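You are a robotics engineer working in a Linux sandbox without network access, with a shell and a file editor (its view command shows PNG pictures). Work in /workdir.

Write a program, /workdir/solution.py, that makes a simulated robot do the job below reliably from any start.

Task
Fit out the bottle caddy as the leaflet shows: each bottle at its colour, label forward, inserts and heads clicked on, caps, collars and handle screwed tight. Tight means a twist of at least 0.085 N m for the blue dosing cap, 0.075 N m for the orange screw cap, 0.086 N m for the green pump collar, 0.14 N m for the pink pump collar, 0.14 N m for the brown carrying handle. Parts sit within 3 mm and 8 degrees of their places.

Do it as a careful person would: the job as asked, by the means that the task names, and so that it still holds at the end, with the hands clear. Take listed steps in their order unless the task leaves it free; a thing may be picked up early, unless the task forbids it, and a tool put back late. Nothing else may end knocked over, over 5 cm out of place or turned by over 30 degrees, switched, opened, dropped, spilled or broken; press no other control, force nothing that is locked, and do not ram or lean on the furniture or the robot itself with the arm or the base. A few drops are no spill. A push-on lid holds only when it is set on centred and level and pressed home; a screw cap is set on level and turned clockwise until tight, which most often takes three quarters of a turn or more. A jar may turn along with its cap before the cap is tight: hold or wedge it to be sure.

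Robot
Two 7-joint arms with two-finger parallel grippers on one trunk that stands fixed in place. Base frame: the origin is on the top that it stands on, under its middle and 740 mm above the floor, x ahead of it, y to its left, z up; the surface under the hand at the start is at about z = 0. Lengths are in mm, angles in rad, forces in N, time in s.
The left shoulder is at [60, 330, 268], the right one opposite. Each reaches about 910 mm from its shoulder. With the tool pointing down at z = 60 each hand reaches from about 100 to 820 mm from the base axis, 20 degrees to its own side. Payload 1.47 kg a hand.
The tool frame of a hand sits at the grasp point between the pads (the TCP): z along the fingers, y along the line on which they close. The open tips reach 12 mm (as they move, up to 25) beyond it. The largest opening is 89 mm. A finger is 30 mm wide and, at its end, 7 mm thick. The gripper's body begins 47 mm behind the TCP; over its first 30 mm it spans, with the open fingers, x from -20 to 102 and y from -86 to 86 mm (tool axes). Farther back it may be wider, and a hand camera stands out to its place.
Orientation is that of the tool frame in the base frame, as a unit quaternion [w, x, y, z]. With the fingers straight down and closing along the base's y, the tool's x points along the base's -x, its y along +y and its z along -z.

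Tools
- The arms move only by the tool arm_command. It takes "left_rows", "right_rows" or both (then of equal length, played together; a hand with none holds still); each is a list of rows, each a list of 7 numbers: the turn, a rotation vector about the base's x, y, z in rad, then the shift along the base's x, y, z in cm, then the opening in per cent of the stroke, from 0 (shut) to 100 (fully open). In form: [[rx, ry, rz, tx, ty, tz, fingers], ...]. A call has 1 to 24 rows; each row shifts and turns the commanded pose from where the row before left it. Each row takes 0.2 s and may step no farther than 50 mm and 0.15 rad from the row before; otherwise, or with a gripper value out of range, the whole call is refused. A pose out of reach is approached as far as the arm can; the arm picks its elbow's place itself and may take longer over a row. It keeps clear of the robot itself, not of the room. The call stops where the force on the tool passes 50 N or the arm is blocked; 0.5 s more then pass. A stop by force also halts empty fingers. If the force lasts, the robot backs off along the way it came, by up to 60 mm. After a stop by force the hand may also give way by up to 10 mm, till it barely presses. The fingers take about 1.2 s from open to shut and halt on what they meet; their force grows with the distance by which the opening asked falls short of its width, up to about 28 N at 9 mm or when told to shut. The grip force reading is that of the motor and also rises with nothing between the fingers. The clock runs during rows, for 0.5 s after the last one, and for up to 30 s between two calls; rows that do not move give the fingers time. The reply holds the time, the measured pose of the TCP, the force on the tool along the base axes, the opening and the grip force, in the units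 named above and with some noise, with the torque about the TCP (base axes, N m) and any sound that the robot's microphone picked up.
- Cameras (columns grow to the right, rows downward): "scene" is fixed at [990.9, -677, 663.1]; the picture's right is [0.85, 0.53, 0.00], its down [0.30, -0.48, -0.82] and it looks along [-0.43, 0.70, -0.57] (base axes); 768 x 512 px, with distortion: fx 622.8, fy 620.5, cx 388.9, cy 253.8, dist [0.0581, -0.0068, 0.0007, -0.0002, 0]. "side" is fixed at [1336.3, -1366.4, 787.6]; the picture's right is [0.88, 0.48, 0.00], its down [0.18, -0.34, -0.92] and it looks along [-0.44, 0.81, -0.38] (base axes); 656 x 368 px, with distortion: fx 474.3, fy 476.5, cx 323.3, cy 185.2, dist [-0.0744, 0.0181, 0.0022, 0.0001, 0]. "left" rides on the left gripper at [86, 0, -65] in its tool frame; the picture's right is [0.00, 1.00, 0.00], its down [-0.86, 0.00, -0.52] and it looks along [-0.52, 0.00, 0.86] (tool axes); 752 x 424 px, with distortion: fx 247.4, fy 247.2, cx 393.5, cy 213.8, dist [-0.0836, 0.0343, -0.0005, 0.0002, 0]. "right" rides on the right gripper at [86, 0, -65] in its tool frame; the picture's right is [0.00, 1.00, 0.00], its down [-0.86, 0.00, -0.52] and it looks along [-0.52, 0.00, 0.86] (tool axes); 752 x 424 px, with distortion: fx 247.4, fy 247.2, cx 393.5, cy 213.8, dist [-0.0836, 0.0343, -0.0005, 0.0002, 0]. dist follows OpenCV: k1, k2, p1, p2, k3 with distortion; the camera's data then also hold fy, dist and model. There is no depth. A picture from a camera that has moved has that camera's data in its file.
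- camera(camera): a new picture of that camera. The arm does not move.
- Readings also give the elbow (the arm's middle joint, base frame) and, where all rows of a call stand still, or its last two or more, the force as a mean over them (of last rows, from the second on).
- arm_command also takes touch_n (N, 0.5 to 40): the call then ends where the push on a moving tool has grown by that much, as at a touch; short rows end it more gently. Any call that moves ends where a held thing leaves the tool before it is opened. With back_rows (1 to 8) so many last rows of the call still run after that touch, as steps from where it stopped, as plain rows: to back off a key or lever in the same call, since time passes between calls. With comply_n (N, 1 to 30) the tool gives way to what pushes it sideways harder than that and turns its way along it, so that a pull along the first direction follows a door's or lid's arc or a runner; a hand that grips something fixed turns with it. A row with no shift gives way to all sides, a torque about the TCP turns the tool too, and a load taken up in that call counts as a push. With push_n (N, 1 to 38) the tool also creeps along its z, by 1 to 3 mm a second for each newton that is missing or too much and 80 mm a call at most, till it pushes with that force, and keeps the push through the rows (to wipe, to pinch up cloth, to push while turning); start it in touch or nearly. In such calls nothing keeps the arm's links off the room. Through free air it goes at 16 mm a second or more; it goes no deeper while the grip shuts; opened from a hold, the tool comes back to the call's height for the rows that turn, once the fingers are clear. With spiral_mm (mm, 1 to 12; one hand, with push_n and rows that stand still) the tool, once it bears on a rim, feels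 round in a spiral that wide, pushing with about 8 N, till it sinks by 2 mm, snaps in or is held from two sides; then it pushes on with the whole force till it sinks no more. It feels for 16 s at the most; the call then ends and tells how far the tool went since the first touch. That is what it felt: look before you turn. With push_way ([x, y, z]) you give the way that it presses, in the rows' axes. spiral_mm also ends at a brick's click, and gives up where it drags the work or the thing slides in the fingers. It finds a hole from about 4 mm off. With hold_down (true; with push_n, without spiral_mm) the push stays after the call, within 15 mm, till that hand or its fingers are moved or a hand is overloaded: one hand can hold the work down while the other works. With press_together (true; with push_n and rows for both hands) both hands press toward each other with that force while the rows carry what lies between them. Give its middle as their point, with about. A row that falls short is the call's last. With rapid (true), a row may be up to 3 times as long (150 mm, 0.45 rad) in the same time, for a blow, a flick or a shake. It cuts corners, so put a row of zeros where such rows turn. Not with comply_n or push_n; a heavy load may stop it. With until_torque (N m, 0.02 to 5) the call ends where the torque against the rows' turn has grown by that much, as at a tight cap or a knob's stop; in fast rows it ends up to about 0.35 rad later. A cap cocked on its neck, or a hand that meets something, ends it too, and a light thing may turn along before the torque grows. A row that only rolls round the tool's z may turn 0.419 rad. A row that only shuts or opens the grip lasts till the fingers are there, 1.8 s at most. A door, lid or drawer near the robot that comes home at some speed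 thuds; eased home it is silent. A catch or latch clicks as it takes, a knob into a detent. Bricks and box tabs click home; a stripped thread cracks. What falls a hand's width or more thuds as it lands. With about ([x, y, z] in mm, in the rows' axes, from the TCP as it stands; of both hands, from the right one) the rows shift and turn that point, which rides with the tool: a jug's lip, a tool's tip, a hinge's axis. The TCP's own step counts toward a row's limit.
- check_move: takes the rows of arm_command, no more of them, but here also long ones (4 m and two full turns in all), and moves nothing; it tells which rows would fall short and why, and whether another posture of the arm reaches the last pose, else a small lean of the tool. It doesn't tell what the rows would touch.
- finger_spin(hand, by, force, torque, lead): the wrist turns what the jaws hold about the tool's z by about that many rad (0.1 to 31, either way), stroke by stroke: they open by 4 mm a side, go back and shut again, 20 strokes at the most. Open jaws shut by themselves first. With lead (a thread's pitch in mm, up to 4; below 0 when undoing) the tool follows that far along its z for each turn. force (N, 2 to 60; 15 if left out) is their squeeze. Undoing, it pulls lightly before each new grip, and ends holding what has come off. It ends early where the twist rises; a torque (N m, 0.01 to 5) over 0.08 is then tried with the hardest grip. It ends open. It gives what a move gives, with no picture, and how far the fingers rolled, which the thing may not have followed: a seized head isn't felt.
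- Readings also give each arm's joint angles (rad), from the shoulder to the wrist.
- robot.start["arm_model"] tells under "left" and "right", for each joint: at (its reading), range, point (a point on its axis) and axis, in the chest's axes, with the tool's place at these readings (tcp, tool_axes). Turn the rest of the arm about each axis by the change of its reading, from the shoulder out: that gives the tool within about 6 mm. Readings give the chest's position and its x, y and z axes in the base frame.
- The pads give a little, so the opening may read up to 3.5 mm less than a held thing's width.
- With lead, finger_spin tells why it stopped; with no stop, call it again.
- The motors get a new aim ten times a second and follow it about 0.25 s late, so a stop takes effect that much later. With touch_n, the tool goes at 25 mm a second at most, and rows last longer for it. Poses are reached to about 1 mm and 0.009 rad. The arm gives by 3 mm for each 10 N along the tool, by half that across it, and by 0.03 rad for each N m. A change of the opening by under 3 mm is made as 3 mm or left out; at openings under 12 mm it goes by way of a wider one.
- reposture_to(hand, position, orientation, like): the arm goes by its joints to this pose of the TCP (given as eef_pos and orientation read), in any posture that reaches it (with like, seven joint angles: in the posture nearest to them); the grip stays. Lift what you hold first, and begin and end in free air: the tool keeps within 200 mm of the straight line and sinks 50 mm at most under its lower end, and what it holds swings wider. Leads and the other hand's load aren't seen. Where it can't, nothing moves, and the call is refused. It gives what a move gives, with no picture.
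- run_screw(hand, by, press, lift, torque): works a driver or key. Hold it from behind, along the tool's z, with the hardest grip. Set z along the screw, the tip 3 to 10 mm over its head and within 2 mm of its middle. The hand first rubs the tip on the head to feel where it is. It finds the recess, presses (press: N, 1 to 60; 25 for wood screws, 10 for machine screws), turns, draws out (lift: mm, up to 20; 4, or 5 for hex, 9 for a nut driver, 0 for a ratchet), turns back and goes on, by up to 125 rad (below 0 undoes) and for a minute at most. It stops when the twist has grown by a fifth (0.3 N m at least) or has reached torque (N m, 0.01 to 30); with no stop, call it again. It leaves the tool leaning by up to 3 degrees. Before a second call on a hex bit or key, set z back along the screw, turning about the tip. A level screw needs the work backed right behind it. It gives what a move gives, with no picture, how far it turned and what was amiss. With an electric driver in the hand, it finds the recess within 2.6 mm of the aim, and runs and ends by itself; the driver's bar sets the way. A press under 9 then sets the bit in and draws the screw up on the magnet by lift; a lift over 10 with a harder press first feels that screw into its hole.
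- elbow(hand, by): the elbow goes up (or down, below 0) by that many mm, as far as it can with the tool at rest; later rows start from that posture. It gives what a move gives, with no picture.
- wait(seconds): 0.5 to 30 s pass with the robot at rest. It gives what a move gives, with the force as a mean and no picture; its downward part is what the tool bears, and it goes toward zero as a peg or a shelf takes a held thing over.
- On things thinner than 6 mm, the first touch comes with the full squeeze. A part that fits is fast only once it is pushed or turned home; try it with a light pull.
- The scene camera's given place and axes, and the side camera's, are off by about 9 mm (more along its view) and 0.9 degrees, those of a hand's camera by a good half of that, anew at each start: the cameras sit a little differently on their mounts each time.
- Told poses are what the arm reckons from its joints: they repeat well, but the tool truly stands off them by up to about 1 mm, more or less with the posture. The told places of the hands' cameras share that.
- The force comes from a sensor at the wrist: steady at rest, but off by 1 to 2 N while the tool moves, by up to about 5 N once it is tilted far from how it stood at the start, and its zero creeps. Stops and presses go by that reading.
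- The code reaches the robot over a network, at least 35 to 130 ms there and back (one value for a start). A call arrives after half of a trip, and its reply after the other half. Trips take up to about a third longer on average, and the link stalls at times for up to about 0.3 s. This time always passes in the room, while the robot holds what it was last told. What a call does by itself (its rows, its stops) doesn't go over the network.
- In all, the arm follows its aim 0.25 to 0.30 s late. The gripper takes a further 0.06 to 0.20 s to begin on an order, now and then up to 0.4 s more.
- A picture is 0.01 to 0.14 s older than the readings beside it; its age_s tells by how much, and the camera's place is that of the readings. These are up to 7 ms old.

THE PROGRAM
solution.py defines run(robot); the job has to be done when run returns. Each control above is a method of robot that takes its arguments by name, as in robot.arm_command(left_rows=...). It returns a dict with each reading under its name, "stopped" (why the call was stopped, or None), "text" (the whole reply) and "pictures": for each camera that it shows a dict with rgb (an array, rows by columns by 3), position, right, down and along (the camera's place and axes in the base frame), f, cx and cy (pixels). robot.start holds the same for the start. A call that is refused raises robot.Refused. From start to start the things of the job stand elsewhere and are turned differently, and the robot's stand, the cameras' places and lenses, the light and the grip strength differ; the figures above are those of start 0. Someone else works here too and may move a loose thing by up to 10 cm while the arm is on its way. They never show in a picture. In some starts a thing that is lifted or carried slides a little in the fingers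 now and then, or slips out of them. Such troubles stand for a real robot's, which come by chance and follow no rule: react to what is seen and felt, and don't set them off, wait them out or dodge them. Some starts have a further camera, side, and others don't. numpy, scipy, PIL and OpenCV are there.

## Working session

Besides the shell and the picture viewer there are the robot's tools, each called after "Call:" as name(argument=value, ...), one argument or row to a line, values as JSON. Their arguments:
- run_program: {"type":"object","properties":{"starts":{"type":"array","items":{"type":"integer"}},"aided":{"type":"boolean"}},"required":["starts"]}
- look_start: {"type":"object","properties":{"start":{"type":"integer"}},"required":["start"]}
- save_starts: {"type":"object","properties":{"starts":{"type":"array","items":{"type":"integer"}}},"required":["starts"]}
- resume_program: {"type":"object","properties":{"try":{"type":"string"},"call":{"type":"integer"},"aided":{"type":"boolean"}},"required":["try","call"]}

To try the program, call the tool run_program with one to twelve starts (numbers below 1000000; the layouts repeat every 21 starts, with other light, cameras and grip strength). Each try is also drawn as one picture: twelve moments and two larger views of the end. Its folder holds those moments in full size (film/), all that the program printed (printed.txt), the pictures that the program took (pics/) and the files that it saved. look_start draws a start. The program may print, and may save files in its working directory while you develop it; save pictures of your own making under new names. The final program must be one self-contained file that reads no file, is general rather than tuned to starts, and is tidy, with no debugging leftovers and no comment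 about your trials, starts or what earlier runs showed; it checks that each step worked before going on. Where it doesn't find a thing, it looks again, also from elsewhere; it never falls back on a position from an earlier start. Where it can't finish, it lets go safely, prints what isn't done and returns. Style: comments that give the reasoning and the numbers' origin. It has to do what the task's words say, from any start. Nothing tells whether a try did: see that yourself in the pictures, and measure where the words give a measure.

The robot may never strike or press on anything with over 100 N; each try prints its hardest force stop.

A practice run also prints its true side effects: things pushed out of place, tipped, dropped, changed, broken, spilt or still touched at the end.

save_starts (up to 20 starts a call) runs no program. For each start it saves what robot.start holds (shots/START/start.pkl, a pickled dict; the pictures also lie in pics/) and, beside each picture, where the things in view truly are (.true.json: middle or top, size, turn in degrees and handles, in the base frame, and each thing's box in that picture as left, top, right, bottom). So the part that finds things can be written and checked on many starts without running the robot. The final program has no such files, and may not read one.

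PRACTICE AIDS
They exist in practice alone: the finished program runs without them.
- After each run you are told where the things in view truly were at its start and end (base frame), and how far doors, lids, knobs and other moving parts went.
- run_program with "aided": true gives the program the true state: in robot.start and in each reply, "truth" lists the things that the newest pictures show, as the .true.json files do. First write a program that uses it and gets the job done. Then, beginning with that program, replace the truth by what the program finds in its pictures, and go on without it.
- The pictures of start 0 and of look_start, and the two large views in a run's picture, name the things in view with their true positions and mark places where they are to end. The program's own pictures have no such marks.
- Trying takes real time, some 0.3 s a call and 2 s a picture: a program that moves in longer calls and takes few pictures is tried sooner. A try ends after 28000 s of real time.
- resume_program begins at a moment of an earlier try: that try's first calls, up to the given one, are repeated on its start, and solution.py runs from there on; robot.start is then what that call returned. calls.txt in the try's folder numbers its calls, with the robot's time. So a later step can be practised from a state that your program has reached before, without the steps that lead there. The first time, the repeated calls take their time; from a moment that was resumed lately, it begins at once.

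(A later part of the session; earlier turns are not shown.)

```bash
cd /workdir; cat dev/src/30_arm.py
```

```text
# ---------------------------------------------------------------------------------------------
# Arms
# ---------------------------------------------------------------------------------------------

STROKE = 88.7            # the opening that reads at 100 per cent
EMPTY = 1.2              # less reads only with nothing in the fingers; the thinnest thing, a dip tube, reads 3
ROW_MM, ROW_RAD = 45.0, 0.14    # just under what a row may step
# Lowest and highest joint angles used. Joint 1: below 0.2 the shoulder's housing swings forward
# to where the leaflet stands. Joint 4: short of a stretched arm. Joint 6: short of the straight
# wrist, where it would flip. Joint 7 ends at 3.05, and there the arm would swing its elbow instead.
SAFE_JOINTS = np.array([[0.2, -1.3, -2.9, 0.4, -2.4, 0.0, -2.9],
                        [2.8, 1.2, 2.9, 3.1, 2.4, 2.8, 2.9]])
# The table stands in a corner: the arm would meet the back wall with its elbow at x = -120, the
# left wall (y = 630) with it at y = 510, and the shelf on the right 60 mm farther out than that.
ELBOW_LOW, ELBOW_HIGH, WALL = np.array([-95, -530]), np.array([1000, 470]), 600.0
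PARKING = np.array([410, 450, 280])     # where the left hand waits, beyond the board's end; the right one opposite
SPARE = 0.15             # what plans keep off those bounds, which leaves room for corrections
LEAST_ROOM = 4.0         # the least clearance between the gripper and other things
CRUISE = 205.0           # a height of the TCP at which the tips pass over the standing handle
# The camera's told place and axes (right, down, along) in the tool frame.
NOMINAL_MOUNT = Pose(np.column_stack([Y, unit([-0.856, 0, -0.517]), unit([-0.517, 0, 0.856])]),
                     [86.3, 0, -65.0])
BALL = Rotation.random(400, random_state=0).apply(Z)      # points all over a ball of radius 1


def tip_reach(opening):
    """How far the tips stand beyond the TCP: they swing on 55 mm links, from 12 to 25 mm."""
    return math.sqrt(55.0 ** 2 - (opening / 2 - 8.9) ** 2) - 30.0


class Link:
    """Passes calls to the robot and keeps the newest readings."""

    def __init__(self, robot):
        self.robot = robot
        self.readings = dict(robot.start)

    def call(self, name, **arguments):
        try:
            reply = getattr(self.robot, name)(**arguments)
        except self.robot.Refused as refusal:
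            raise Refusal(f"{name} was refused: {refusal}") from refusal
        self.readings.update(reply)
        return reply


class Kinematics:
    """One arm's joints as told in arm_model, to judge reach and to place the wrist."""

    def __init__(self, start, name):
        model = start["arm_model"][name]
        chest = Pose(np.array(start["chest axes"]).T, start["chest position"])
        self.at = np.array(model["at"])
        self.points = chest(model["point"])
        self.axes = np.array(model["axis"]) @ chest.R.T
        self.axes /= np.linalg.norm(self.axes, axis=1, keepdims=True)
        self.tool = chest @ Pose(turn(rotvec(np.array(model["tool_axes"]).T)), model["tcp"])

    def forward(self, joints):
        """The tool's pose, and each joint's point and axis."""
        turns = turn(self.axes * (joints - self.at)[:, None])
        chain, points, axes = Pose(), [], []
        for point, axis, R in zip(self.points, self.axes, turns):
            points.append(chain.R @ point + chain.p)
            axes.append(chain.R @ axis)
            chain = chain @ Pose(R, point - R @ point)
        return chain @ self.tool, np.array(points), np.array(axes)

    def margin(self, joints, elbow=None):
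        """How far the arm is from its nearest bound; 100 mm of the elbow count as a radian."""
        elbow = (self.forward(joints)[1][3] if elbow is None else elbow)[:2]
        return np.r_[joints - SAFE_JOINTS[0], SAFE_JOINTS[1] - joints, (elbow - ELBOW_LOW) / 100, (ELBOW_HIGH - elbow) / 100].min()

    def solve(self, goal, joints, spare=0.0, free=np.ones(7)):
        """The joints that reach the goal with the least travel, which is how the arm itself
        chooses. None unless they stay within their safe ranges with that much to spare."""
        joints = np.array(joints, float)
        for _ in range(20):
            tool, points, axes = self.forward(joints)
            error = np.r_[(goal.p - tool.p) / 300, rotvec(goal.R @ tool.R.T)]
            if norm(error) < 4e-3:
                return joints if self.margin(joints, points[3]) > spare else None
            jacobian = np.vstack([np.cross(axes, tool.p - points).T / 300, axes.T]) * free
            step = jacobian.T @ np.linalg.solve(jacobian @ jacobian.T + 1e-4 * np.eye(6), error)
            joints += step * min(1.0, 0.4 / max(np.abs(step).max(), 1e-9))
        return None

    def trace(self, poses, joints, spare=0.0):
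        """The joints along a path, as far as it can be followed safely and without a joint whirling."""
        track, spare = [joints], min(spare, self.margin(joints) - 0.02)
        for pose in poses:
            joints = self.solve(pose, track[-1], spare)
            if joints is None or np.abs(joints - track[-1]).max() > 0.45:
                break
            track.append(joints)
        return track[1:]


class Hand:
    """One arm with its gripper and camera."""

    def __init__(self, link, name):
        self.link, self.name = link, name
        self.side = 1 if name == "left" else -1
        self.arm = Kinematics(link.robot.start, name)
        self.shoulder = self.arm.points[0]
        self.mount = NOMINAL_MOUNT     # until it is calibrated
        self.balance = np.ones(3)      # the camera's white balance
        self.offset = Pose()           # pose by the camera's data less pose as read
        self.asked = STROKE            # opening last asked for
        self.load, self.hold = None, None    # the part in the fingers, and its pose in the tool frame if known
        self.load_seen = None          # its shape as the camera saw it right after gripping
        self.load_width = 0.0          # the opening that read then
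        self.span = 0.0                # what the fingers must open to, to pass the part
        self.parking, self.parked = Pose(pointing_down(0), PARKING * [1, self.side, 1]), False
        self.note_offset(link.robot.start["pictures"][name])
        self.aim = self.pose           # the commanded pose, which rows go on from

    # Readings

    def reading(self, what):
        return np.array(self.link.readings[f"{self.name}_{what}"], float)

    @property
    def read_pose(self):
        w, x, y, z = self.reading("orientation")
        return Pose(Rotation.from_quat([x, y, z, w]).as_matrix(), self.reading("eef_pos"))

    @property
    def pose(self):
        read = self.read_pose
        return Pose(self.offset.R @ read.R, read.p + self.offset.p)

    @property
    def opening(self):
        return float(self.reading("opening"))

    @property
    def force(self):
        return self.reading("force")

    @property
    def joints(self):
        return self.reading("joint angles")

    @property
    def twist(self):
        """The torque with which something resists a clockwise turn, seen from above."""
        return float(self.reading("torque")[2])

    def note_offset(self, picture):
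        """Readings and camera data differ by a steady half millimetre; the camera's frame is used."""
        axes = np.column_stack([picture["right"], picture["down"], picture["along"]])
        tool = Pose(turn(rotvec(axes)), picture["position"]) @ NOMINAL_MOUNT.inverse()
        read = self.read_pose
        self.offset = Pose(tool.R @ read.R.T, tool.p - read.p)
        return tool

    def look(self):
        self.rest(1)     # a picture may be 0.14 s old, and the arm comes to rest late
        picture = self.link.call("camera", camera=self.name)["pictures"][self.name]
        return View(picture, self, self.note_offset(picture))

    # Paths

    def roll(self, pose):
        """The camera's side, measured from straight away from the shoulder: about joint 7's angle."""
        upright = swing(pose.axis, -Z) @ pose.R
        return wrap(heading(upright[:, 0]) - heading(pose.p - self.shoulder))

    def line(self, start, goal, step=ROW_MM, start_roll=None):
        """Poses from start to goal, rolling the way that stays within the wrist's range."""
        first = self.roll(start)
        if start_roll is not None:
            first = start_roll + wrap(first - start_roll)
        last = self.roll(goal)
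        if abs(wrap(last - first)) < 0.3:
            last = first + wrap(last - first)
        leans = [rotvec(swing(-Z, pose.axis)) for pose in (start, goal)]
        count = max(1, math.ceil(norm(goal.p - start.p) / step),
                    math.ceil(angle_between(start.R[:, 0], goal.R[:, 0]) / ROW_RAD))
        while True:
            poses = []
            for share in np.arange(1, count + 1) / count:
                p = start.p + share * (goal.p - start.p)
                side = first + share * (last - first) + heading(p - self.shoulder)
                poses.append(Pose(turn(leans[0] + share * (leans[1] - leans[0])) @ pointing_down(side), p))
            worst = max(norm(rotvec(b.R @ a.R.T)) for a, b in zip([start] + poses, poses))
            if worst <= ROW_RAD + 1e-6:
                return poses
            count = max(count + 1, math.ceil(count * worst / ROW_RAD))

    def path(self, goals, step=ROW_MM):
        poses, roll = [self.aim], self.side * self.joints[6]
        for goal in goals:
            poses += self.line(poses[-1], goal, step, roll)
            roll = self.roll(goal)
        return poses[1:]

    def postures(self, pose, spare=SPARE, rise=0.0):
        """Elbow-up joint angles for a pose from which the tool can go up by that much, for a few
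        turns of the shoulder, the least twisted first."""
        inward = -self.side * heading(pose.p - self.shoulder)
        upward = [pose.shifted(Z * z) for z in np.linspace(0, rise, 2 + int(rise / 40))[1:]]
        for first in max(inward, 0.6) + np.array([0, 0.3, -0.2, 0.6, 0.9]):
            seed = [first, 0.1, inward - first, 1.8, 0.0, 1.1, self.side * self.roll(pose)]
            joints = self.arm.solve(pose, seed, spare, free=np.arange(7) > 0)
            if joints is not None and len(self.arm.trace(upward, joints, spare)) == len(upward):
                yield joints

    def spares_other_arm(self, pose):
        """Whether fingers and wrist (250 mm up the tool) keep off the other shoulder and the waiting hand."""
        return all(norm(flat(point - other * [1, -1, 1])) > gap for point in (pose.p, pose(-250 * Z))
                   for other, gap in ((self.shoulder, 140), (self.parking.p, 170)))

    def reaches(self, pose, terrain, rise=0.0):
        """Whether the arm can be at the pose, with the forearm (55 mm in radius) clear, and go up
        from there by that much. Failing takes long, so it is remembered for all poses close by."""
        key = (self.name, *np.rint(pose.p / 20), *np.rint(pose.R.ravel() * 10), round(rise / 40))
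        if key not in terrain.unreachable and norm(pose.p - self.shoulder) < 910 and self.spares_other_arm(pose):
            for joints in self.postures(pose, SPARE, rise):
                points = self.arm.forward(joints)[1]
                forearm = np.linspace(points[3], points[5], 8)[:, None] + 55 * np.array([X, -X, Y, -Y, -Z])
                if terrain.rise(forearm.reshape(-1, 3), 10) < 0:
                    return True
        terrain.unreachable.add(key)
        return False

    def cleared(self, pose, terrain):
        """The pose drawn off the wall, and raised until hand and load are 20 mm clear of everything."""
        pose = pose.shifted(Y * min(0.0, WALL - pose(self.cloud())[:, 1].max()))
        return pose.shifted(Z * max(0.0, terrain.rise(pose(self.cloud()), 20)))

    def vantage(self, pose, terrain):
        """The pose, raised clear of the things and, if need be, drawn toward the middle of the
        arm's range (450 mm from the shoulder); or None."""
        radial = flat(pose.p - self.shoulder)
        for shift in range(0, 200, 30):
            drawn = self.cleared(pose.shifted(unit(radial) * math.copysign(shift, 450 - norm(radial))), terrain)
            if self.reaches(drawn, terrain, 100):
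                return drawn
        return None

    def effort(self, pose):
        """Ranks poses: it is easiest with the wrist (250 mm up the tool) 430 mm from the shoulder,
        rolled to the middle of its range, and not straightened by fingers that point outward."""
        reach = flat(pose(-250 * Z) - self.shoulder)
        return ((norm(reach) - 430) / 110) ** 2 + (self.roll(pose) / 1.8) ** 2 + 10 * max(0.0, unit(reach) @ pose.axis) ** 2

    def cloud(self):
        """Points all over the gripper and its load, in the tool frame. A load that has slipped may
        stand out by its whole length in any direction."""
        points = gripper_points(round(max(self.asked, self.opening)))
        if self.load is None:
            return points
        if self.hold is None:
            return np.vstack([points, BALL * self.load.shape.height + Z * 15])
        return np.vstack([points, self.hold(self.load.shape.points)])

    def route(self, goal, terrain):
        """Poses from above the tool to above the goal: one arch, 20 mm clear of all that is known.
        A load is kept that low so that it cannot fall far; an empty hand passes over everything."""
        poses = [self.aim, *self.path([goal], 30)]
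        radial = [flat(pose.p - self.shoulder) for pose in poses]      # it swings round the shoulder
        poses = [self.cleared(pose.shifted(unit(way) * radius - way), terrain) for pose, way, radius in
                 zip(poses, radial, np.linspace(norm(radial[0]), norm(radial[-1]), len(poses)))]
        heights = np.array([pose.p[2] for pose in poses])
        if self.load is None and norm(flat(goal.p - self.aim.p)) > 150:
            heights[2:-2] = np.maximum(heights[2:-2], CRUISE)
        heights[1:-1] = ndimage.maximum_filter1d(heights, 3)[1:-1]     # the arm cuts corners by a row
        heights = np.minimum(np.maximum.accumulate(heights), np.maximum.accumulate(heights[::-1])[::-1])
        return [pose.at_height(height) for pose, height in zip(poses, heights)]

    # Motion

    def play(self, poses, **options):
        """Runs through the poses, one a row. Tells whether a touch or twist that was asked for in
        the options has ended the run; anything else that ends it is trouble."""
        self.parked = False
        for first in range(0, len(poses), 24):
            # The robot rounds each row's shift to 0.1 mm, so the remainders are carried over.
            batch = [Pose(pose.R, self.aim.p + np.round(pose.p - self.aim.p, 1)) for pose in poses[first:first + 24]]
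            rows = [[*rotvec(b.R @ a.R.T), *((b.p - a.p) / 10), min(100.0, self.asked / STROKE * 100)]
                    for a, b in zip([self.aim] + batch, batch)]
            reply = self.link.call("arm_command", **options,
                                   **{f"{self.name}_rows": [[float(v) for v in row] for row in rows]})
            problem = reply["stopped"] or ("out of reach" if "out of reach" in reply["text"] else None)
            self.aim = self.pose if problem else batch[-1]
            self.check_load(reply)
            if problem and not (options and "asked" in problem):
                raise Trouble(f"the {self.name} arm stopped: {problem}")
            if problem:
                return True
        return False

    def check_load(self, reply):
        """A load that lets the fingers close further has slipped: out of them, or to some other place in them."""
        if self.hold is not None and (self.opening < max(EMPTY, self.load_width - 5) or "left the tool" in str(reply["stopped"])):
            self.hold = None
            raise Trouble(f"the {self.load.name} has slipped")

    def move(self, *goals, step=ROW_MM):
        """A move through free air."""
        self.play(self.path(goals, step))
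        # The tool sticks within half a millimetre of its aim, either way, so averaging the
        # readings finds the aim again after a stop has left it uncertain.
        pose, goal = self.pose, self.aim
        short = norm(pose.p - goal.p) > 4 or norm(rotvec(pose.R @ goal.R.T)) > 0.04
        share = 1.0 if short else 0.25
        self.aim = goal.turned(share * rotvec(pose.R @ goal.R.T)).shifted(share * (pose.p - goal.p))
        if short:
            raise Trouble(f"the {self.name} arm fell short of its aim")

    def feel(self, goal, force, step):
        """Goes toward the goal until the push has grown by that force, and tells whether it has.
        The arm stops a row late, and each millimetre more presses with 2 N."""
        return self.play(self.path([goal], step), touch_n=force)

    def approach(self, goal):
        """A move among things, which ends if anything is met."""
        if self.feel(goal, 6, 15):
            raise Trouble(f"the {self.name} hand has met something on its way")

    def rest(self, rows=3):
        self.play([self.aim] * rows)

    def grip(self, opening):
        self.asked = float(np.clip(opening, 0.0, STROKE))
        self.play([self.aim])

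    def reposture(self, pose, joints):
        """Goes to the pose by the joints, in the posture nearest to these."""
        told = Pose(self.offset.R.T @ pose.R, pose.p - self.offset.p)
        x, y, z, w = Rotation.from_matrix(told.R).as_quat().tolist()
        reply = self.link.call("reposture_to", hand=self.name, position=told.p.tolist(),
                               orientation=[w, x, y, z], like=joints.tolist())
        self.aim = self.pose
        self.check_load(reply)
        if reply["stopped"]:
            raise Trouble(f"the {self.name} arm stopped: {reply['stopped']}")

    def can_follow(self, *goals, twisted=True):
        """Whether rows can take the arm safely through the goals, if need be into a twisted posture."""
        poses = self.path(goals)
        track = self.arm.trace(poses, self.joints)
        return len(track) == len(poses) and (twisted or abs(track[-1][2]) < 1.5)

    def travel(self, goal, terrain, *onward):
        """Up, over and down to the goal, or to as near above it as is clear. If it can, the arm
        arrives in a posture that lets it go on as told, and then 100 mm up again."""
        route = self.route(goal, terrain)
        if route[0].p[2] > self.aim.p[2] + 1:
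            self.move(route[0], step=20)
        for attempt in range(6):
            last = [*route, *onward][-1]
            rise = np.clip(CRUISE - last.p[2], 0, 100 * (attempt < 3))
            if self.can_follow(*route[1:], *onward, last.shifted(rise * Z), twisted=attempt > 0):
                return self.move(*route[1:])
            with contextlib.suppress(Refusal):
                self.swing_to(route, onward, terrain, list(self.postures(last, 0.03, rise)), attempt)
            route = self.route(goal, terrain)
        raise Trouble(f"the {self.name} arm has no safe posture for a move")

    def swing_to(self, route, onward, terrain, postures, skip):
        """Left to itself the elbow drifts, and on this route a joint would leave its safe range. So
        the arm goes by its joints, from as far along as need be and high enough to be clear, to where
        it will end in one of the postures. It does not land exactly: skip passes over those tried."""
        for lift in (20, 60, 100, 150):
            raised = [pose.shifted(lift * Z) for pose in route]
            way_in = self.path(raised)
            way_out = [pose for a, b in itertools.pairwise([*onward[::-1], route[-1], raised[-1]]) for pose in self.line(a, b)]
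            ahead = self.arm.trace(way_in, self.joints, -0.05)
            tracks = [self.arm.trace(way_out, joints) for joints in postures]
            tracks = sorted((track for track in tracks if len(track) == len(way_out)),
                            key=lambda track: -min(0.2, *map(self.arm.margin, track)))
            for k in range(math.ceil(lift / ROW_MM) - 1, len(ahead), 3) if tracks else ():
                joints = tracks[skip % len(tracks)][-1]
                between = np.linspace(ahead[k], joints, 25)
                if all(self.arm.margin(state) > -0.05 and norm(self.cleared(tool, terrain).p - tool.p) < 5
                       for state in between for tool in self.arm.forward(state)[:1]):
                    self.move(*way_in[:k + 1])
                    return self.reposture(raised[-1], joints)

    def line_up(self, goal, point):
        """Comes down to the goal until a point of the tool is within 0.3 mm of its place there,
        sideways. The joints stick, so a correction only takes as part of a longer move."""
        for _ in range(4):
            self.play(self.path([goal.shifted(3 * Z)], 10) + [goal.shifted(z * Z) for z in (3, 2, 1, 0)])
            error = flat(self.pose(point) - goal(point))
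            if norm(error) < 0.3:
                break
            self.aim = self.aim.shifted(0.7 * error)

    def rolling(self, about, step, lead, terrain):
        """Up to a call's rows that turn the tool about an upright line and follow a thread's lead,
        as far as the wrist and the things around allow."""
        poses, joints = [], self.joints
        for angle in step * np.arange(1, 25):
            pose = self.aim.turned(Z * angle, about).shifted(Z * lead * angle / (2 * PI))
            joints = self.arm.solve(pose, joints)
            if (joints is None or self.side * joints[6] * np.sign(step) > SAFE_JOINTS[1, 6] - SPARE
                    or terrain.clearance(pose(self.cloud())) < LEAST_ROOM):
                break
            poses.append(pose)
        return poses
```

```bash
cd /workdir; cat dev/src/50_skills.py
```

```text
# ---------------------------------------------------------------------------------------------
# Handling
# ---------------------------------------------------------------------------------------------

# Where a part is tried when it catches on its seat's rim: a lattice of 0.9 mm, the nearest first.
# The cameras judge the way along the tool's x less well, so the search spreads faster that way.
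PECKS = sorted((0.9 * np.array([i + j / 2, j * 0.866, 0]) for i in range(-6, 7) for j in range(-6, 7)),
               key=lambda offset: math.hypot(offset[0], 1.4 * offset[1]))[:40]
HARDEST_PUSH = 40.0      # push fits take up to 35 N, and the arm stops at 50


def camera_side(tool):
    return unit(flat(tool.R[:, 0]))


def look_from(hand, terrain, poses):
    """Pictures from the poses, or from as near to them as the hand can get."""
    views = []
    for pose in poses:
        if pose := hand.vantage(pose, terrain):
            hand.travel(pose, terrain)
            views.append(hand.look())
    return views


def look_over_tool(hand, terrain, tool):
    """A picture from as close above a pose of the tool as is clear, on the way down to it."""
    hand.travel(tool, terrain, tool)
    return hand.look()


def camera_above(tool):
    """The pose drawn back so that its camera looks straight down on the place; an error in height
    then does not move what it sees."""
    return tool.shifted(-70 * camera_side(tool))


def look_round(hand, terrain, centre, offset):
    """Pictures from four sides, starting with the side that the wrist is nearer to."""
    sides = heading(centre - hand.shoulder) + np.array([2.4, 0.8, -0.8, -2.4]) * math.copysign(1, hand.roll(hand.aim))
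    return look_from(hand, terrain, [Pose(pointing_down(side), centre + offset * toward(side)) for side in sides])


def follow_load(hand, world, view, gain=0.15):
    """Notes whether the load has slid in the fingers: that would be downward, or about the line
    between the pads. A single view is unsure of distances, so only a fit that gains so much counts."""
    load, part = view.load, hand.load
    load.shape = hand.load_seen
    before = agreement(load, [view], world.things())
    after = fit(load, [view], world.things(), [1.5, 0.5, 5, 0.03, 0.1, 0.1 if part.has_front else 0.002],
                axes=pointing_down(heading(view.tool.R[:, 0])), pivot=Z * np.clip(hand.hold.inverse()(Z * 15)[2], 0, part.shape.height))
    if after > before + gain:
        hand.hold = view.tool.inverse() @ load.pose
    load.pose = view.tool @ hand.hold


def as_seen(thing, view, others):
    """The thing's shape with just the edges that the view shows, and just where it shows them."""
    edges = Edges(view, thing, others, 1.5)
    shown = (edges.clarity > 0.4) & (np.abs(edges.offset) < 1.5)
    return thing.shape.with_edges(np.column_stack([edges.local[:, :14], edges.offset])[shown])


def pick(world, part, plan):
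    """Looks at the part closely, grips it and notes how it sits in the fingers."""
    hand, grip, terrain = plan.hand, plan.grip, world.terrain()
    hand.asked, hand.span = min(STROKE, plan.opening), grip.span
    tool = part.pose @ grip.tool
    upright = Pose(pointing_down(heading(tool.R[:, 0])), part.middle)
    wide = look_from(hand, terrain, [upright.at_height(CRUISE)])
    for other in world.loose():
        if other not in world.confirmed and other.seems_gone(wide, world.things(other)):
            other.last_place, other.pose = other.middle, None
            raise Trouble(f"the {other.name} is not where it was")
    views = [*look_from(hand, terrain, [camera_above(upright)]), look_over_tool(hand, terrain, tool @ BACK_OFF)]
    world.refit(part, views)
    hand.move(Pose((part.pose @ grip.tool).R, [*(part.pose @ grip.tool @ BACK_OFF).p[:2], hand.aim.p[2]]))
    hand.approach(part.pose @ grip.tool @ BACK_OFF)
    hand.approach(part.pose @ grip.tool)
    world.refit(part, [*views, hand.look()])
    if norm((part.pose @ grip.tool).p - hand.pose.p) > 1.5:
        hand.approach(part.pose @ grip.tool)
    hand.grip(0)
    give = 16 if part.kind == "pump" else 7      # the pads give by 3.5 mm, and a pump by 13 mm
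    if not max(EMPTY, grip.least_width - give) < hand.opening < grip.width + 3:
        raise Trouble(f"the fingers closed to {hand.opening:.0f} mm on the {part.name}")
    # The pads centre the part between them; what is off along them, and about them, stays.
    error = hand.pose.inverse() @ part.pose @ grip.tool
    hand.hold = Pose(turn(rotvec(error.R) * Y), error.p * [1, 0, 1]) @ grip.tool.inverse()
    hand.load, hand.load_seen, hand.load_width, part.pose = part, part.shape, hand.opening, None
    follow_load(hand, world, view := hand.look(), 0.2)
    hand.load_seen = as_seen(view.load, view, world.things())


def unload(hand):
    """From now on the part counts as standing where the hand has brought it."""
    part = hand.load
    part.pose = hand.pose @ hand.hold
    part.last_place, hand.load, hand.hold = part.middle, None, None


def let_go(hand):
    """Takes the push off what is held, opens, and backs away along the tool's axis."""
    hand.play([hand.pose])
    hand.grip(max(hand.opening, hand.span) + 10)
    hand.move(hand.aim @ BACK_OFF, step=10)


def set_down(hand, world, end):
    """Lowers the load until it, or the fingers, touch the board, and lets go."""
    part, terrain, planned = hand.load, world.terrain(), end @ hand.hold
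    hand.travel(end, terrain, end)
    follow_load(hand, world, hand.look())
    end = planned @ hand.hold.inverse()
    end = end.shifted(-Z * min(0.0, terrain.floor_gap(end(hand.cloud()))))
    hand.move(end.at_height(max(end.p[2] + 10, hand.aim.p[2])))
    hand.approach(end.shifted(7 * Z))
    hand.feel(end.shifted(-3 * Z), 2, 0.7)
    unload(hand)
    let_go(hand)
    if part.pose.tilt < 0.75:
        part.pose = Pose(swing(part.pose.axis, Z) @ part.pose.R, [*part.pose.p[:2], BOARD_TOP])


def thread_in(hand, tool):
    """Feels a pump's dip tube down through the neck until the tool is at the pose. The camera can
    hardly tell if it leans its way, and 3 degrees put its end 5 mm off."""
    for aside in (0, -3, 3, -6, 6, -9, 9):
        goal = tool.shifted(aside * camera_side(tool))
        hand.move(goal.at_height(hand.aim.p[2]))
        if not hand.feel(goal, 2, 1.5):
            return
        hand.move(hand.aim.shifted(6 * Z))
    raise Trouble("the dip tube does not enter the neck")


def place(hand, world):
    """Brings the load onto its seat. Parts have under a millimetre of play and catch on flat rims,
    so it is lowered lightly, and where it catches it is lifted and tried a little to one side."""
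    part, sizes, terrain = hand.load, hand.load.sizes, world.terrain()
    end = best_end(hand, world.terrain(*world.stack(part)), on_seat(part, world.seat(part), hand.hold),
                   hand.span + 10, part.lift - 30)
    if end is None:
        raise Trouble(f"the {part.name} cannot be brought to its seat as it is held")
    spin = heading((world.seat(part).inverse() @ end @ hand.hold).R[:, 0])

    def tool(height):
        return world.seat(part).spun(spin).shifted(Z * (height - sizes.home)) @ hand.hold.inverse()

    def look_again(view):
        follow_load(hand, world, view)
        world.refit_seat(part, [*views, view])

    def height():
        return (hand.pose @ hand.hold).p[2] - BOARD_TOP

    views = look_from(hand, terrain, [camera_above(end)] if angle_between(end.axis, -Z) < 0.3 else [])
    look_again(last := look_over_tool(hand, terrain, end))
    views.append(last)
    hand.move(tool(max(height(), sizes.rim + 8)))
    if part.kind == "pump":
        thread_in(hand, tool(sizes.rim + 8))
    hand.approach(tool(sizes.rim + 8))
    for count, peck in enumerate(PECKS):
        if count % 8 == 0:
            hand.move(tool(sizes.rim + 6))
            look_again(hand.look())
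        offset = pointing_down(heading(end.R[:, 0])) @ peck
        hand.line_up(tool(sizes.rim + 2.5).shifted(offset), hand.hold(Z * 66 if part.kind == "pump" else Z * 0))
        bottom = tool(sizes.home - 3).shifted(offset)
        hand.feel(bottom, 2, 0.7)
        if part.kind == "head":
            # Its socket is tight from the mouth on, so only a push tells. The pads slide at 24 N.
            first = height()
            part.clicked = press(hand, 18)
            if part.clicked or height() < first - 2:
                return
        elif height() < sizes.entered:
            if height() > sizes.home + 2 and part.kind in ("bottle", "pump"):
                hand.feel(bottom, 3, 0.7)       # it may only have rubbed on the way
            return
        hand.move(hand.aim.shifted(3 * Z))
    raise Trouble(f"the {part.name} does not enter its seat")


def press(hand, most):
    """Pushes down, step by step, until a snap is heard or the push has reached the most; tells
    whether it snapped. Under a push the arm gives outward half as far as upward, which would cock
    the part, so the aim is drawn back by as much as the tool has moved or pushes sideways."""
    start, zero = hand.pose.p, hand.force
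    outward = unit(flat(start - hand.shoulder))

    def snaps(poses):
        hand.play(poses)
        return "snap" in hand.link.readings["text"]

    snapped = False
    for _ in range(30):
        push = hand.force - zero
        if snapped or push[2] > most or start[2] - hand.pose.p[2] > 12:
            break
        drift = flat(hand.pose.p - start) - flat(push) / 3      # sideways the arm resists with 3 N a millimetre
        snapped = snaps([hand.aim.shifted(-1.5 * Z - 0.5 * outward - 0.6 * drift)])
    # A part that has jammed comes free when the push wanders a little.
    snapped = snapped or snaps([hand.aim.shifted(radius * toward(k)) for k, radius in enumerate([1] + [2] * 12 + [0])])
    return snaps(hand.path([hand.pose], 3)) or snapped


def press_on_top(hand, world, part):
    """Presses a part home with the shut tips."""
    top = Pose(hand.aim.R, part.pose(Z * (part.shape.height + tip_reach(0))))
    hand.grip(0)
    hand.travel(top, world.terrain())
    hand.approach(top.shifted(4 * Z))
    hand.feel(top.shifted(-5 * Z), 2, 0.7)
    part.clicked = press(hand, HARDEST_PUSH)
    hand.move(hand.aim @ BACK_OFF, step=10)
    hand.grip(40)


def screw(hand, world, part):
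    """Turns the part clockwise, stroke by stroke, until the twist stops the arm at 1.7 times what
    is asked for. Should the fingers slip before that, 1.3 times will do."""
    terrain = world.terrain(part, *world.stack(part))
    lead, most_turn = (1.25, 90) if part.kind == "handle" else (3.0, 30)     # threads' pitch, and twice their length
    goal, least = 1.7 * TIGHT[part.name], 1.3 * TIGHT[part.name]
    axis, zero, turned, snug = part.pose.p, hand.twist, 0.0, False
    while turned < most_turn:
        if hand.opening < hand.span - 5:
            raise Trouble(f"the fingers have lost the {part.name}")
        # The twist builds up over the last half radian and the arm stops late, so that is done slowly.
        step = 0.025 if snug else ROW_RAD
        if poses := hand.rolling(axis, -step, lead, terrain):
            stopped = hand.play(poses, until_torque=max(0.03, goal - (hand.twist - zero)) if snug else 0.06)
            if snug and (stopped or (len(poses) == 24 and hand.twist - zero > least)):
                return
            turned, snug = turned + step * len(poses) * (not stopped) + 0.5 * stopped, stopped or hand.twist - zero > 0.05
            continue
        level = hand.pose.p[2]
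        hand.play([hand.aim.at_height(level)])
        hand.grip(hand.opening + 9)
        hand.move(Pose(pointing_down(heading(hand.aim.R[:, 0])), [*axis[:2], level]))
        while poses := hand.rolling(axis, ROW_RAD, 0, terrain):
            hand.play(poses)
        zero, turned = hand.twist, turned + 0.5
        hand.grip(0)
        hand.play([hand.aim.shifted(-Z)])      # 2 N keep it on its thread
    raise Trouble(f"the {part.name} does not come tight")


def square_bottle(hand, world, part):
    """Tightening wrings the bottle by up to 9 degrees in its pocket: turns it back by its cap.
    That takes 0.01 N m; at 0.04 the bottle has met its pocket, and more would undo the cap."""
    bottle, back = world.stack(part)[0], 0.12
    for _ in range(3):
        met = hand.play([hand.aim.turned(Z * angle, part.pose.p) for angle in np.linspace(0, back, 9)[1:]], until_torque=0.04)
        bottle.pose = bottle.pose.spun(-world.misfit(bottle)[3])
        world.refit_bottle(bottle, [hand.look()])
        back = -world.misfit(bottle)[3]
        if abs(back) < 0.04 or met:
            break


def look_over(hand, world, part):
    """Looks at a part on its seat from the tags' side, where labels and nozzles are, and returns
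    how far it is from home."""
    terrain, seat = world.terrain(), world.seat(part)
    side = heading(seat.p - hand.shoulder)
    side += np.clip(wrap(heading(seat.R[:, 0]) - side), -2.4, 2.4)
    above = Pose(pointing_down(side), part.pose(Z * part.shape.height))
    views = look_from(hand, terrain, [above.shifted(60 * toward(side)), above, camera_above(above)])
    world.refit_seat(part, views)
    world.refit(part, views, standing=part.kind == "bottle")
    if part.find_front(views, world.things(part), trust=1.0):
        world.refit(part, views, standing=part.kind == "bottle")
    return world.misfit(part)


def fasten(hand, world):
    """Brings the part that the hand holds on its seat home, lets go and checks it."""
    part = hand.load
    unload(hand)
    if part.has_front:
        hand.move(hand.aim.turned(-Z * world.misfit(part)[3], part.pose.p))
    if part.kind == "insert":
        part.clicked = press(hand, HARDEST_PUSH)
    elif part.name in TIGHT:
        screw(hand, world, part)
        part.pose = part.pose.at_height(world.seat(part).p[2])
        if part.kind != "handle":
            square_bottle(hand, world, part)
    let_go(hand)
    part.pose = world.seat(part).shifted(Z * 4 * (part.kind == "head" and not part.clicked))
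    aside, above, lean, turned = look_over(hand, world, part)
    if part.kind == "head" and not part.clicked and world.has_entered(part) and abs(turned) < 0.07:
        press_on_top(hand, world, part)
        part.pose = world.seat(part)
        aside, above, lean, turned = look_over(hand, world, part)
    if part.kind in ("insert", "head") and not part.clicked and above > 0.5:      # the microphone may miss it
        raise Trouble(f"the {part.name} did not click")
    # The task allows 3 mm and 8 degrees.
    if aside > 3 or above > 2.5 or lean > 0.12 or abs(turned) > 0.07 + 0.04 * (part.kind == "bottle"):
        raise Trouble(f"the {part.name} is not home")
    world.fitted.append(part)
```

```bash
cd /workdir; cat dev/src/60_task.py dev/src/45_plan.py
```

```text
# ---------------------------------------------------------------------------------------------
# The job
# ---------------------------------------------------------------------------------------------

STEPS = ("bottle", "insert", "cap", "pump", "collar", "head", "handle")     # the leaflet's order
ATTEMPTS = 8
SURVEY_HEIGHT = 230.0


class Job:
    """One arm works at a time; the other waits at its side of the table."""

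    def __init__(self, robot):
        link = Link(robot)
        self.hands = [Hand(link, "right"), Hand(link, "left")]
        self.world = World()

    def holder(self):
        return next((hand for hand in self.hands if hand.load is not None), None)

    def held(self):
        return [hand.load for hand in self.hands]

    def park(self, hand):
        if not hand.parked:
            hand.travel(hand.parking, self.world.terrain())
            hand.parked = True

    def use(self, hand):
        for other in self.hands:
            if other is not hand:
                self.park(other)
        return hand

    def nearest_hand(self, point):
        return self.use(min(self.hands, key=lambda hand: norm(point - hand.shoulder) - 150 * (not hand.parked)))

    def unfold(self):
        """An arm may start in a posture that is unfit for this table, so it is parked by its joints."""
        for hand in self.hands:
            hand.move(hand.aim.at_height(max(hand.aim.p[2], 280)))
            if not hand.can_follow(hand.parking):
                hand.reposture(hand.parking, next(hand.postures(hand.parking)))
            self.park(hand)

    # Finding

    def survey(self):
        """Pictures of the whole table, from two stations for each hand."""
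        views = []
        for hand in self.hands:
            self.use(hand)
            if hand.load is None:
                hand.grip(STROKE)
            for y in (125, 370):
                views += look_round(hand, self.world.terrain(), np.array([490, hand.side * y, SURVEY_HEIGHT]), 40)
        return views

    def review(self, point):
        """Looks round a place where something may have changed, and then everywhere if a part is lost."""
        world = self.world
        centre = np.array([*np.clip(point[:2], [380, -430], [600, 430]), SURVEY_HEIGHT])
        views = look_round(self.nearest_hand(centre), world.terrain(), centre, 40)
        box = np.clip(centre + [[-220, -220, -1e3], [220, 220, 1e3]], *SEARCHED)
        world.review(views, box, self.held())
        if world.lost(self.held()):
            world.review(views + self.survey(), SEARCHED, self.held())

    def examine(self, part):
        """Looks at a part from four sides, close by, and finds its attitude anew."""
        world, middle = self.world, part.middle
        views = look_round(self.nearest_hand(middle), world.terrain(), middle + 40 * Z, 0)
        box = middle + np.outer([-1, 1], [1, 1, 1]) * (part.shape.radius + 40)
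        world.search([part], Evidence(views, *np.maximum(box, SEARCHED[0])), views)
        if part.pose is None:
            raise Trouble(f"the {part.name} is not where it was")

    # Fitting

    def shift(self, part, tilt):
        """Sets the part on a free spot at that tilt, if there is a way to."""
        plan = plan_setting_down(self.hands, self.world, part, tilt)
        if plan is not None:
            pick(self.world, part, plan._replace(hand=self.use(plan.hand)))
            set_down(plan.hand, self.world, plan.end)
        return plan is not None

    def free_up(self, part):
        """Stands the part up, or else moves it or the nearest thing in the way to more room.
        What is upside down is laid on its side first."""
        def as_it_is(thing):
            return thing.pose.tilt if 0.7 <= thing.pose.tilt < 2.3 else PI / 2 * (thing.pose.tilt > 2)

        tries = [(part, 0.0)] if part.kind != "pump" and part.pose.tilt < 2.3 else []
        gaps = {other: other.distance(part.pose(part.shape.corners)).min() for other in self.world.loose()}
        tries += [(other, as_it_is(other)) for other in sorted(gaps, key=gaps.get)
                  if gaps[other] < 60 and (other.kind != "pump" or other.pose.tilt > 0.7)]
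        for other, tilt in tries:
            if self.shift(other, tilt):
                return self.examine(other)
        raise Trouble(f"no way was found to grip the {part.name}")

    def install(self, part):
        """Takes the part from wherever it is, or goes on with it in the hand, until it is home."""
        world, hand, entered = self.world, self.holder(), False
        if hand is None:
            if part.pose is None:
                raise Trouble(f"the {part.name} was not found")
            if part.pose.tilt > 0.14 or part.has_front:
                self.examine(part)
            for _ in range(4):
                if plan := plan_fitting(self.hands, world, part):
                    break
                self.free_up(part)
            else:
                raise Trouble(f"the {part.name} did not come to rest where it can be gripped")
            hand, entered = self.use(plan.hand), world.has_entered(part)
            pick(world, part, plan)
        if not entered:
            place(self.use(hand), world)
        fasten(hand, world)

    def put_aside(self, hand):
        """Lowers the load over a free spot until it touches, however it is held, and lets go."""
        terrain, part, hand.hold = self.world.terrain(), hand.load, None
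        tool = hand.aim.shifted(Z * (BOARD_TOP + 2 - hand.aim(gripper_points(round(hand.span)))[:, 2].min()) - flat(hand.aim.p))
        end = best_end(self.use(hand), terrain, on_places(tool, free_places(terrain, 20)), hand.span + 10, part.lift)
        if end is None:
            raise Trouble(f"there is no room to set the {part.name} down")
        hand.travel(end, terrain, end)
        hand.move(end.at_height(hand.aim.p[2]))
        hand.feel(end, 3, 2)
        part.last_place, hand.load = hand.pose.p, None
        let_go(hand)

    def release(self):
        """After trouble: notes a lost load, and takes the fingers off what they were working on."""
        for hand in self.hands:
            if hand.load is not None:
                hand.load.last_place = hand.pose.p
                if hand.opening < EMPTY:
                    hand.load = hand.hold = None
            if hand.load is None and hand.asked == 0:
                let_go(hand)

    def recover(self, part, attempt):
        self.release()
        hand = self.holder()
        if hand is not None and (hand.load is not part or hand.hold is None or (attempt % 2 and part.kind != "pump")):
            self.put_aside(hand)
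        places = [other.last_place for other in (*self.world.lost(self.held()), part) if other.last_place is not None]
        self.review(places[0] if places else self.world.caddy.pose.p)

    def do(self, part):
        self.world.confirmed = []
        for attempt in range(ATTEMPTS):
            try:
                if attempt:
                    self.recover(part, attempt - 1)
                return self.install(part)
            except Trouble as trouble:
                print(f"{part.name}: {trouble}")
        raise Trouble(f"the {part.name} could not be fitted")

    def work(self):
        world = self.world
        self.unfold()
        world.read_survey(self.survey())
        for kind in STEPS:
            while todo := [part for part in world.parts.values() if part.kind == kind and part not in world.fitted]:
                # What stands upright goes first, which leaves more room for the rest.
                self.do(min(todo, key=lambda part: PI if part.pose is None else round(part.pose.tilt, 0)))

    def finish(self):
        """Lets go of what is still held and takes the hands out of the way."""
        for action in (self.release, lambda: self.holder() and self.put_aside(self.holder()),
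                       *(functools.partial(self.park, hand) for hand in self.hands)):
            try:
                action()
            except Trouble as trouble:
                print(trouble)
        undone = [name for name, part in self.world.parts.items() if part not in self.world.fitted]
        print(f"Not done: {', '.join(undone)}." if undone else "The caddy is fitted out.")


def run(robot):
    job = Job(robot)
    try:
        job.work()
    except Trouble as trouble:
        print(f"Giving up: {trouble}.")
    job.finish()
# ---------------------------------------------------------------------------------------------
# Choosing grips
# ---------------------------------------------------------------------------------------------

BACK_OFF = Pose(p=-25 * Z)     # the tool comes to a grip, and leaves it, along its own axis
FLOOR_GAP = 1.5                # what the fingers leave over the board: the arm is true to about 1 mm
Plan = collections.namedtuple("Plan", "hand grip opening end")


class Grip:
    """A way to hold a part. tips is the pose of the tool's axes at the finger tips, in the part's
    frame. Merit is counted in millimetres of clearance that it is worth."""

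    def __init__(self, part, tips, merit, lean=None):
        points = tips.inverse()(part.shape.points)
        within = np.min([15 - np.abs(points[:, 0]), -points[:, 2], 40 + points[:, 2]], axis=0)     # the pads' border
        gripped = points[within > 0, 1]
        self.width, middle = np.ptp(gripped), (gripped.max() + gripped.min()) / 2
        self.least_width = np.ptp(points[within > min(3, within.max() / 2), 1])      # should the very border miss
        # In a grip from the side, the open fingers have to pass the whole part.
        self.span = self.width if lean is None else 2 * np.abs(points[:, 1] - middle).max()
        self.tool = tips @ Pose(p=[0, middle, -tip_reach(self.width)])
        self.merit, self.lean = merit, lean

    def floor_gap(self, part, terrain):
        tool = part.pose @ self.tool
        return min(terrain.floor_gap(tool(gripper_points(round(width)))) for width in (self.width, self.span + 14))


def top_grips(part, terrain):
    """Grips along the part's axis: across a bottle's faces, else at any turn. A head is held
    beside its nozzle, or at need squarely across it, but not askew on it."""
    grips = []
    for spin, higher in itertools.product(range(0, 360, 90 if part.kind == "bottle" else 15), (0, 2.5, 5)):
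        grip = Grip(part, Pose(pointing_down(math.radians(spin)), Z * (part.sizes.tips + higher)), -2 * higher)
        on_nozzle = part.kind == "head" and grip.width > 2 * part.shape.high[1] + 0.5
        grip.merit -= 5 * on_nozzle
        if (part.sizes.tips + higher < part.shape.height - 3 and not (on_nozzle and spin % 180 != 90)
                and grip.floor_gap(part, terrain) > FLOOR_GAP):
            grips.append(grip)
    return grips


def side_grips(part, terrain, low, high):
    """Grips that close level across the part, between two heights on it, with the tool pitched.
    If it is pitched toward the top of a lying part, pitching the other way stands the part up."""
    if 0.14 < part.pose.tilt < 2.7:
        sides, pitches = [heading(part.pose.axis)], [-30, -15, 0, 15, 27, 35, 42, 49, 55]
    else:
        sides = heading(part.pose.R[:, 0]) + np.arange(0, 2 * PI, PI / 2 if part.kind == "bottle" else PI / 4)
        pitches = [20, 35] if part.pose.tilt < 1 else [35, 49]
    waist = part.pose(Z * np.arange(low, high + 0.5)[:, None])
    heights = np.linspace(low, high, 2 * min(5, 1 + (high - low) // 5) + 1)[1::2]
    grips = []
    for lean, pitch, camera_side in itertools.product(map(toward, sides), np.radians(pitches), (1, -1)):
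        R = tool_axes(-math.cos(pitch) * Z - math.sin(pitch) * lean, camera_side * lean)
        for height, across, depth in itertools.product(heights, (-10, -5, 0, 5, 10), (4, 7, 10, 15)):
            tips = Pose(R, part.pose(Z * height) + R @ [across, 0, depth])
            if terrain.floor_gap(tips([[15, 0, 0], [-15, 0, 0]])) < FLOOR_GAP:
                continue
            # A grip is the firmer the longer the line of contact and the deeper it lies in the pads.
            x, _, z = tips.inverse()(waist).T
            inside = np.minimum(15 - np.abs(x), -z)
            merit = 2.5 * math.sqrt(min(smoothstep(inside, 1.5, 5).sum(), 16)) + 0.6 * min(inside.max(), 10)
            grip = Grip(part, part.pose.inverse() @ tips, merit, lean)
            gap = grip.floor_gap(part, terrain)
            grip.merit += min(gap, 4) - 5 * (part.kind == "head" and grip.width > 2 * part.shape.high[1] + 1.5)
            grip.merit -= 0.4 * (grip.width - grip.least_width)
            gripper = gripper_shape(round(min(STROKE, grip.span + 14)))
            if gap > FLOOR_GAP and gripper.distance(grip.tool.inverse()(part.shape.points[::3])).min() > 5:
                grips.append(grip)
    return grips


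def set_downs(part, grip, tilt):
    """Ways to let the part go on the board, tilted so far toward x: (merit, tool pose over the origin).
    The fingers or the camera may meet the board first. A squat part can then be let go a little
    above it and still leaning, by 16 degrees less than it could lean without falling over."""
    spare = math.atan2(np.abs(part.shape.pieces[0].corners[:, 1]).max(), part.shape.middle[2]) - math.radians(16)
    lean = unit(flat(part.pose.axis)) if grip.lean is None else grip.lean
    for extra in np.arange(0, spare, math.radians(6)) if part.squat and grip.lean is not None else [0.0]:
        R = turn(-Z * heading(lean)) @ part.pose.R
        pose = Pose(swing(R[:, 2], turn(Y * (tilt + extra)) @ Z) @ R)
        lowest = pose(part.shape.corners)[:, 2].min()
        gap = max(0.0, lowest + FLOOR_GAP - (pose @ grip.tool)(gripper_points(round(grip.width)))[:, 2].min())
        tool = (pose @ grip.tool).shifted(Z * (BOARD_TOP + gap - lowest) - flat(pose(part.shape.middle)))
        lean_of_tool = angle_between(tool.axis, -Z)
        if gap <= 6 * part.squat and lean_of_tool < math.radians(58):
            yield -1.2 * gap - 10 * extra - 4 * lean_of_tool ** 2, tool


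def free_places(terrain, radius):
    """The free spots of the board, each turned in twelve ways."""
    return [Pose(turn(Z * side), flat(spot)) for spot in terrain.free_spots(radius) for side in np.arange(12) * PI / 6]


def on_places(tool, places):
    return [place @ tool for place in places]


def suits_pitched_grip(hands, terrain, place):
    """Whether a part that lies at the place, with its top toward x, could be taken at 45 degrees."""
    tools = [place @ Pose(tool_axes(-Z - X, side * X), [30, 0, 35]) for side in (1, -1)]
    return any(room(terrain, tool, 50) > 10 and hand.reaches(tool, terrain, 130) for tool in tools for hand in hands)


def on_seat(part, seat, hold):
    """The tool's poses with the part home: one if its front matters, else at every turn."""
    return [seat.spun(spin) @ hold.inverse() for spin in np.arange(1 if part.has_front else 24) * PI / 12]


def room(terrain, tool, opening):
    """The gripper's clearance at a pose and on its way there."""
    cloud = gripper_points(round(min(STROKE, opening)))
    return min(terrain.clearance(pose(cloud)) for pose in (tool, tool @ BACK_OFF))


def best_end(hand, terrain, tools, opening, rise):
    """The roomiest and easiest of the tool's poses that the hand reaches from that much higher, or None."""
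    rooms = [room(terrain, tool, opening) for tool in tools]
    for k in np.argsort([hand.effort(tool) - min(gap, 14) for tool, gap in zip(tools, rooms)]):
        if rooms[k] >= LEAST_ROOM and hand.reaches(tools[k], terrain, rise):
            return tools[k]
    return None


def best_plan(hands, part, terrain, ways, end_terrain):
    """The best hand and grip to take the part with, or None. A way is its merit, a grip, and a
    function that lists the tool's poses at which that grip could end."""
    ranked = []
    for merit, grip, ends in sorted(ways, key=lambda way: -way[0])[:400]:
        tool = part.pose @ grip.tool
        # Less play between the open fingers and the part is worth it only to gain room outside.
        options = [(min(gap, 14) - cost, grip.span + play) for play, cost in ((14, 0), (8, 4))
                   for gap in [room(terrain, tool, grip.span + play)] if gap >= LEAST_ROOM]
        if options and terrain.clearance(tool(gripper_points(round(grip.width)))) >= LEAST_ROOM / 2:
            worth, opening = max(options)
            ranked += [(merit + worth - hand.effort(tool), hand, grip, opening, ends) for hand in hands]
    tries = 0
    for _, hand, grip, opening, ends in sorted(ranked, key=lambda option: -option[0]):
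        tool = part.pose @ grip.tool
        if tries < 60 and hand.reaches(tool, terrain, 130):
            tries += 1
            end = best_end(hand, end_terrain, ends(), grip.span + 10, part.lift)
            if end is not None:
                return Plan(hand, grip, opening, end)
    return None


def plan_fitting(hands, world, part):
    """A plan that takes the part straight to its seat, or None."""
    end_terrain = world.terrain(part, *world.stack(part))
    terrain = end_terrain if world.has_entered(part) else world.terrain(part)
    if part.pose.tilt < 0.7:
        grips = top_grips(part, terrain)
    elif part.kind == "pump":
        # A pump cannot be stood up, so it goes into the neck in a pitched grip. The pads must end
        # so little below its flange that its body has entered before they meet the neck.
        grips = [grip for grip in side_grips(part, terrain, *part.sizes.waist) if angle_between(grip.tool.axis, -Z) < 1.0
                 and grip.tool(gripper_shape(round(grip.width)).corners)[:, 2].min() > 71]
    else:
        return None
    ways = [(grip.merit, grip, functools.partial(on_seat, part, world.seat(part), grip.tool.inverse())) for grip in grips]
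    return best_plan(hands, part, terrain, ways, end_terrain)


def plan_setting_down(hands, world, part, tilt):
    """A plan that leaves the part at that tilt on a free spot of the board, or None. A long part
    that stays lying may be taken almost anywhere along it, but a pump by its dip tube only at need."""
    terrain, height = world.terrain(part), round(part.shape.height)
    if part.pose.tilt <= 0.14:
        waists = [(round(part.sizes.tips), min(height, round(part.sizes.tips) + 20))]
    elif tilt and height > 50:
        waists = [(55, 100), (10, 40)] if part.kind == "pump" else [(10, height - 10)]
    else:
        waists = [part.sizes.waist]
    places = free_places(terrain, part.shape.radius if tilt else part.shape.high[0])
    places = [place for place in places if not tilt or suits_pitched_grip(hands, terrain, place)]

    def best(grips):
        return best_plan(hands, part, terrain, [(grip.merit + merit, grip, functools.partial(on_places, tool, places))
                                                for grip in grips for merit, tool in set_downs(part, grip, tilt)], terrain)

    plan = best(top_grips(part, terrain)) if part.pose.tilt < 0.7 else None
    for waist in waists:
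        plan = plan or best(side_grips(part, terrain, *waist))
    return plan
```

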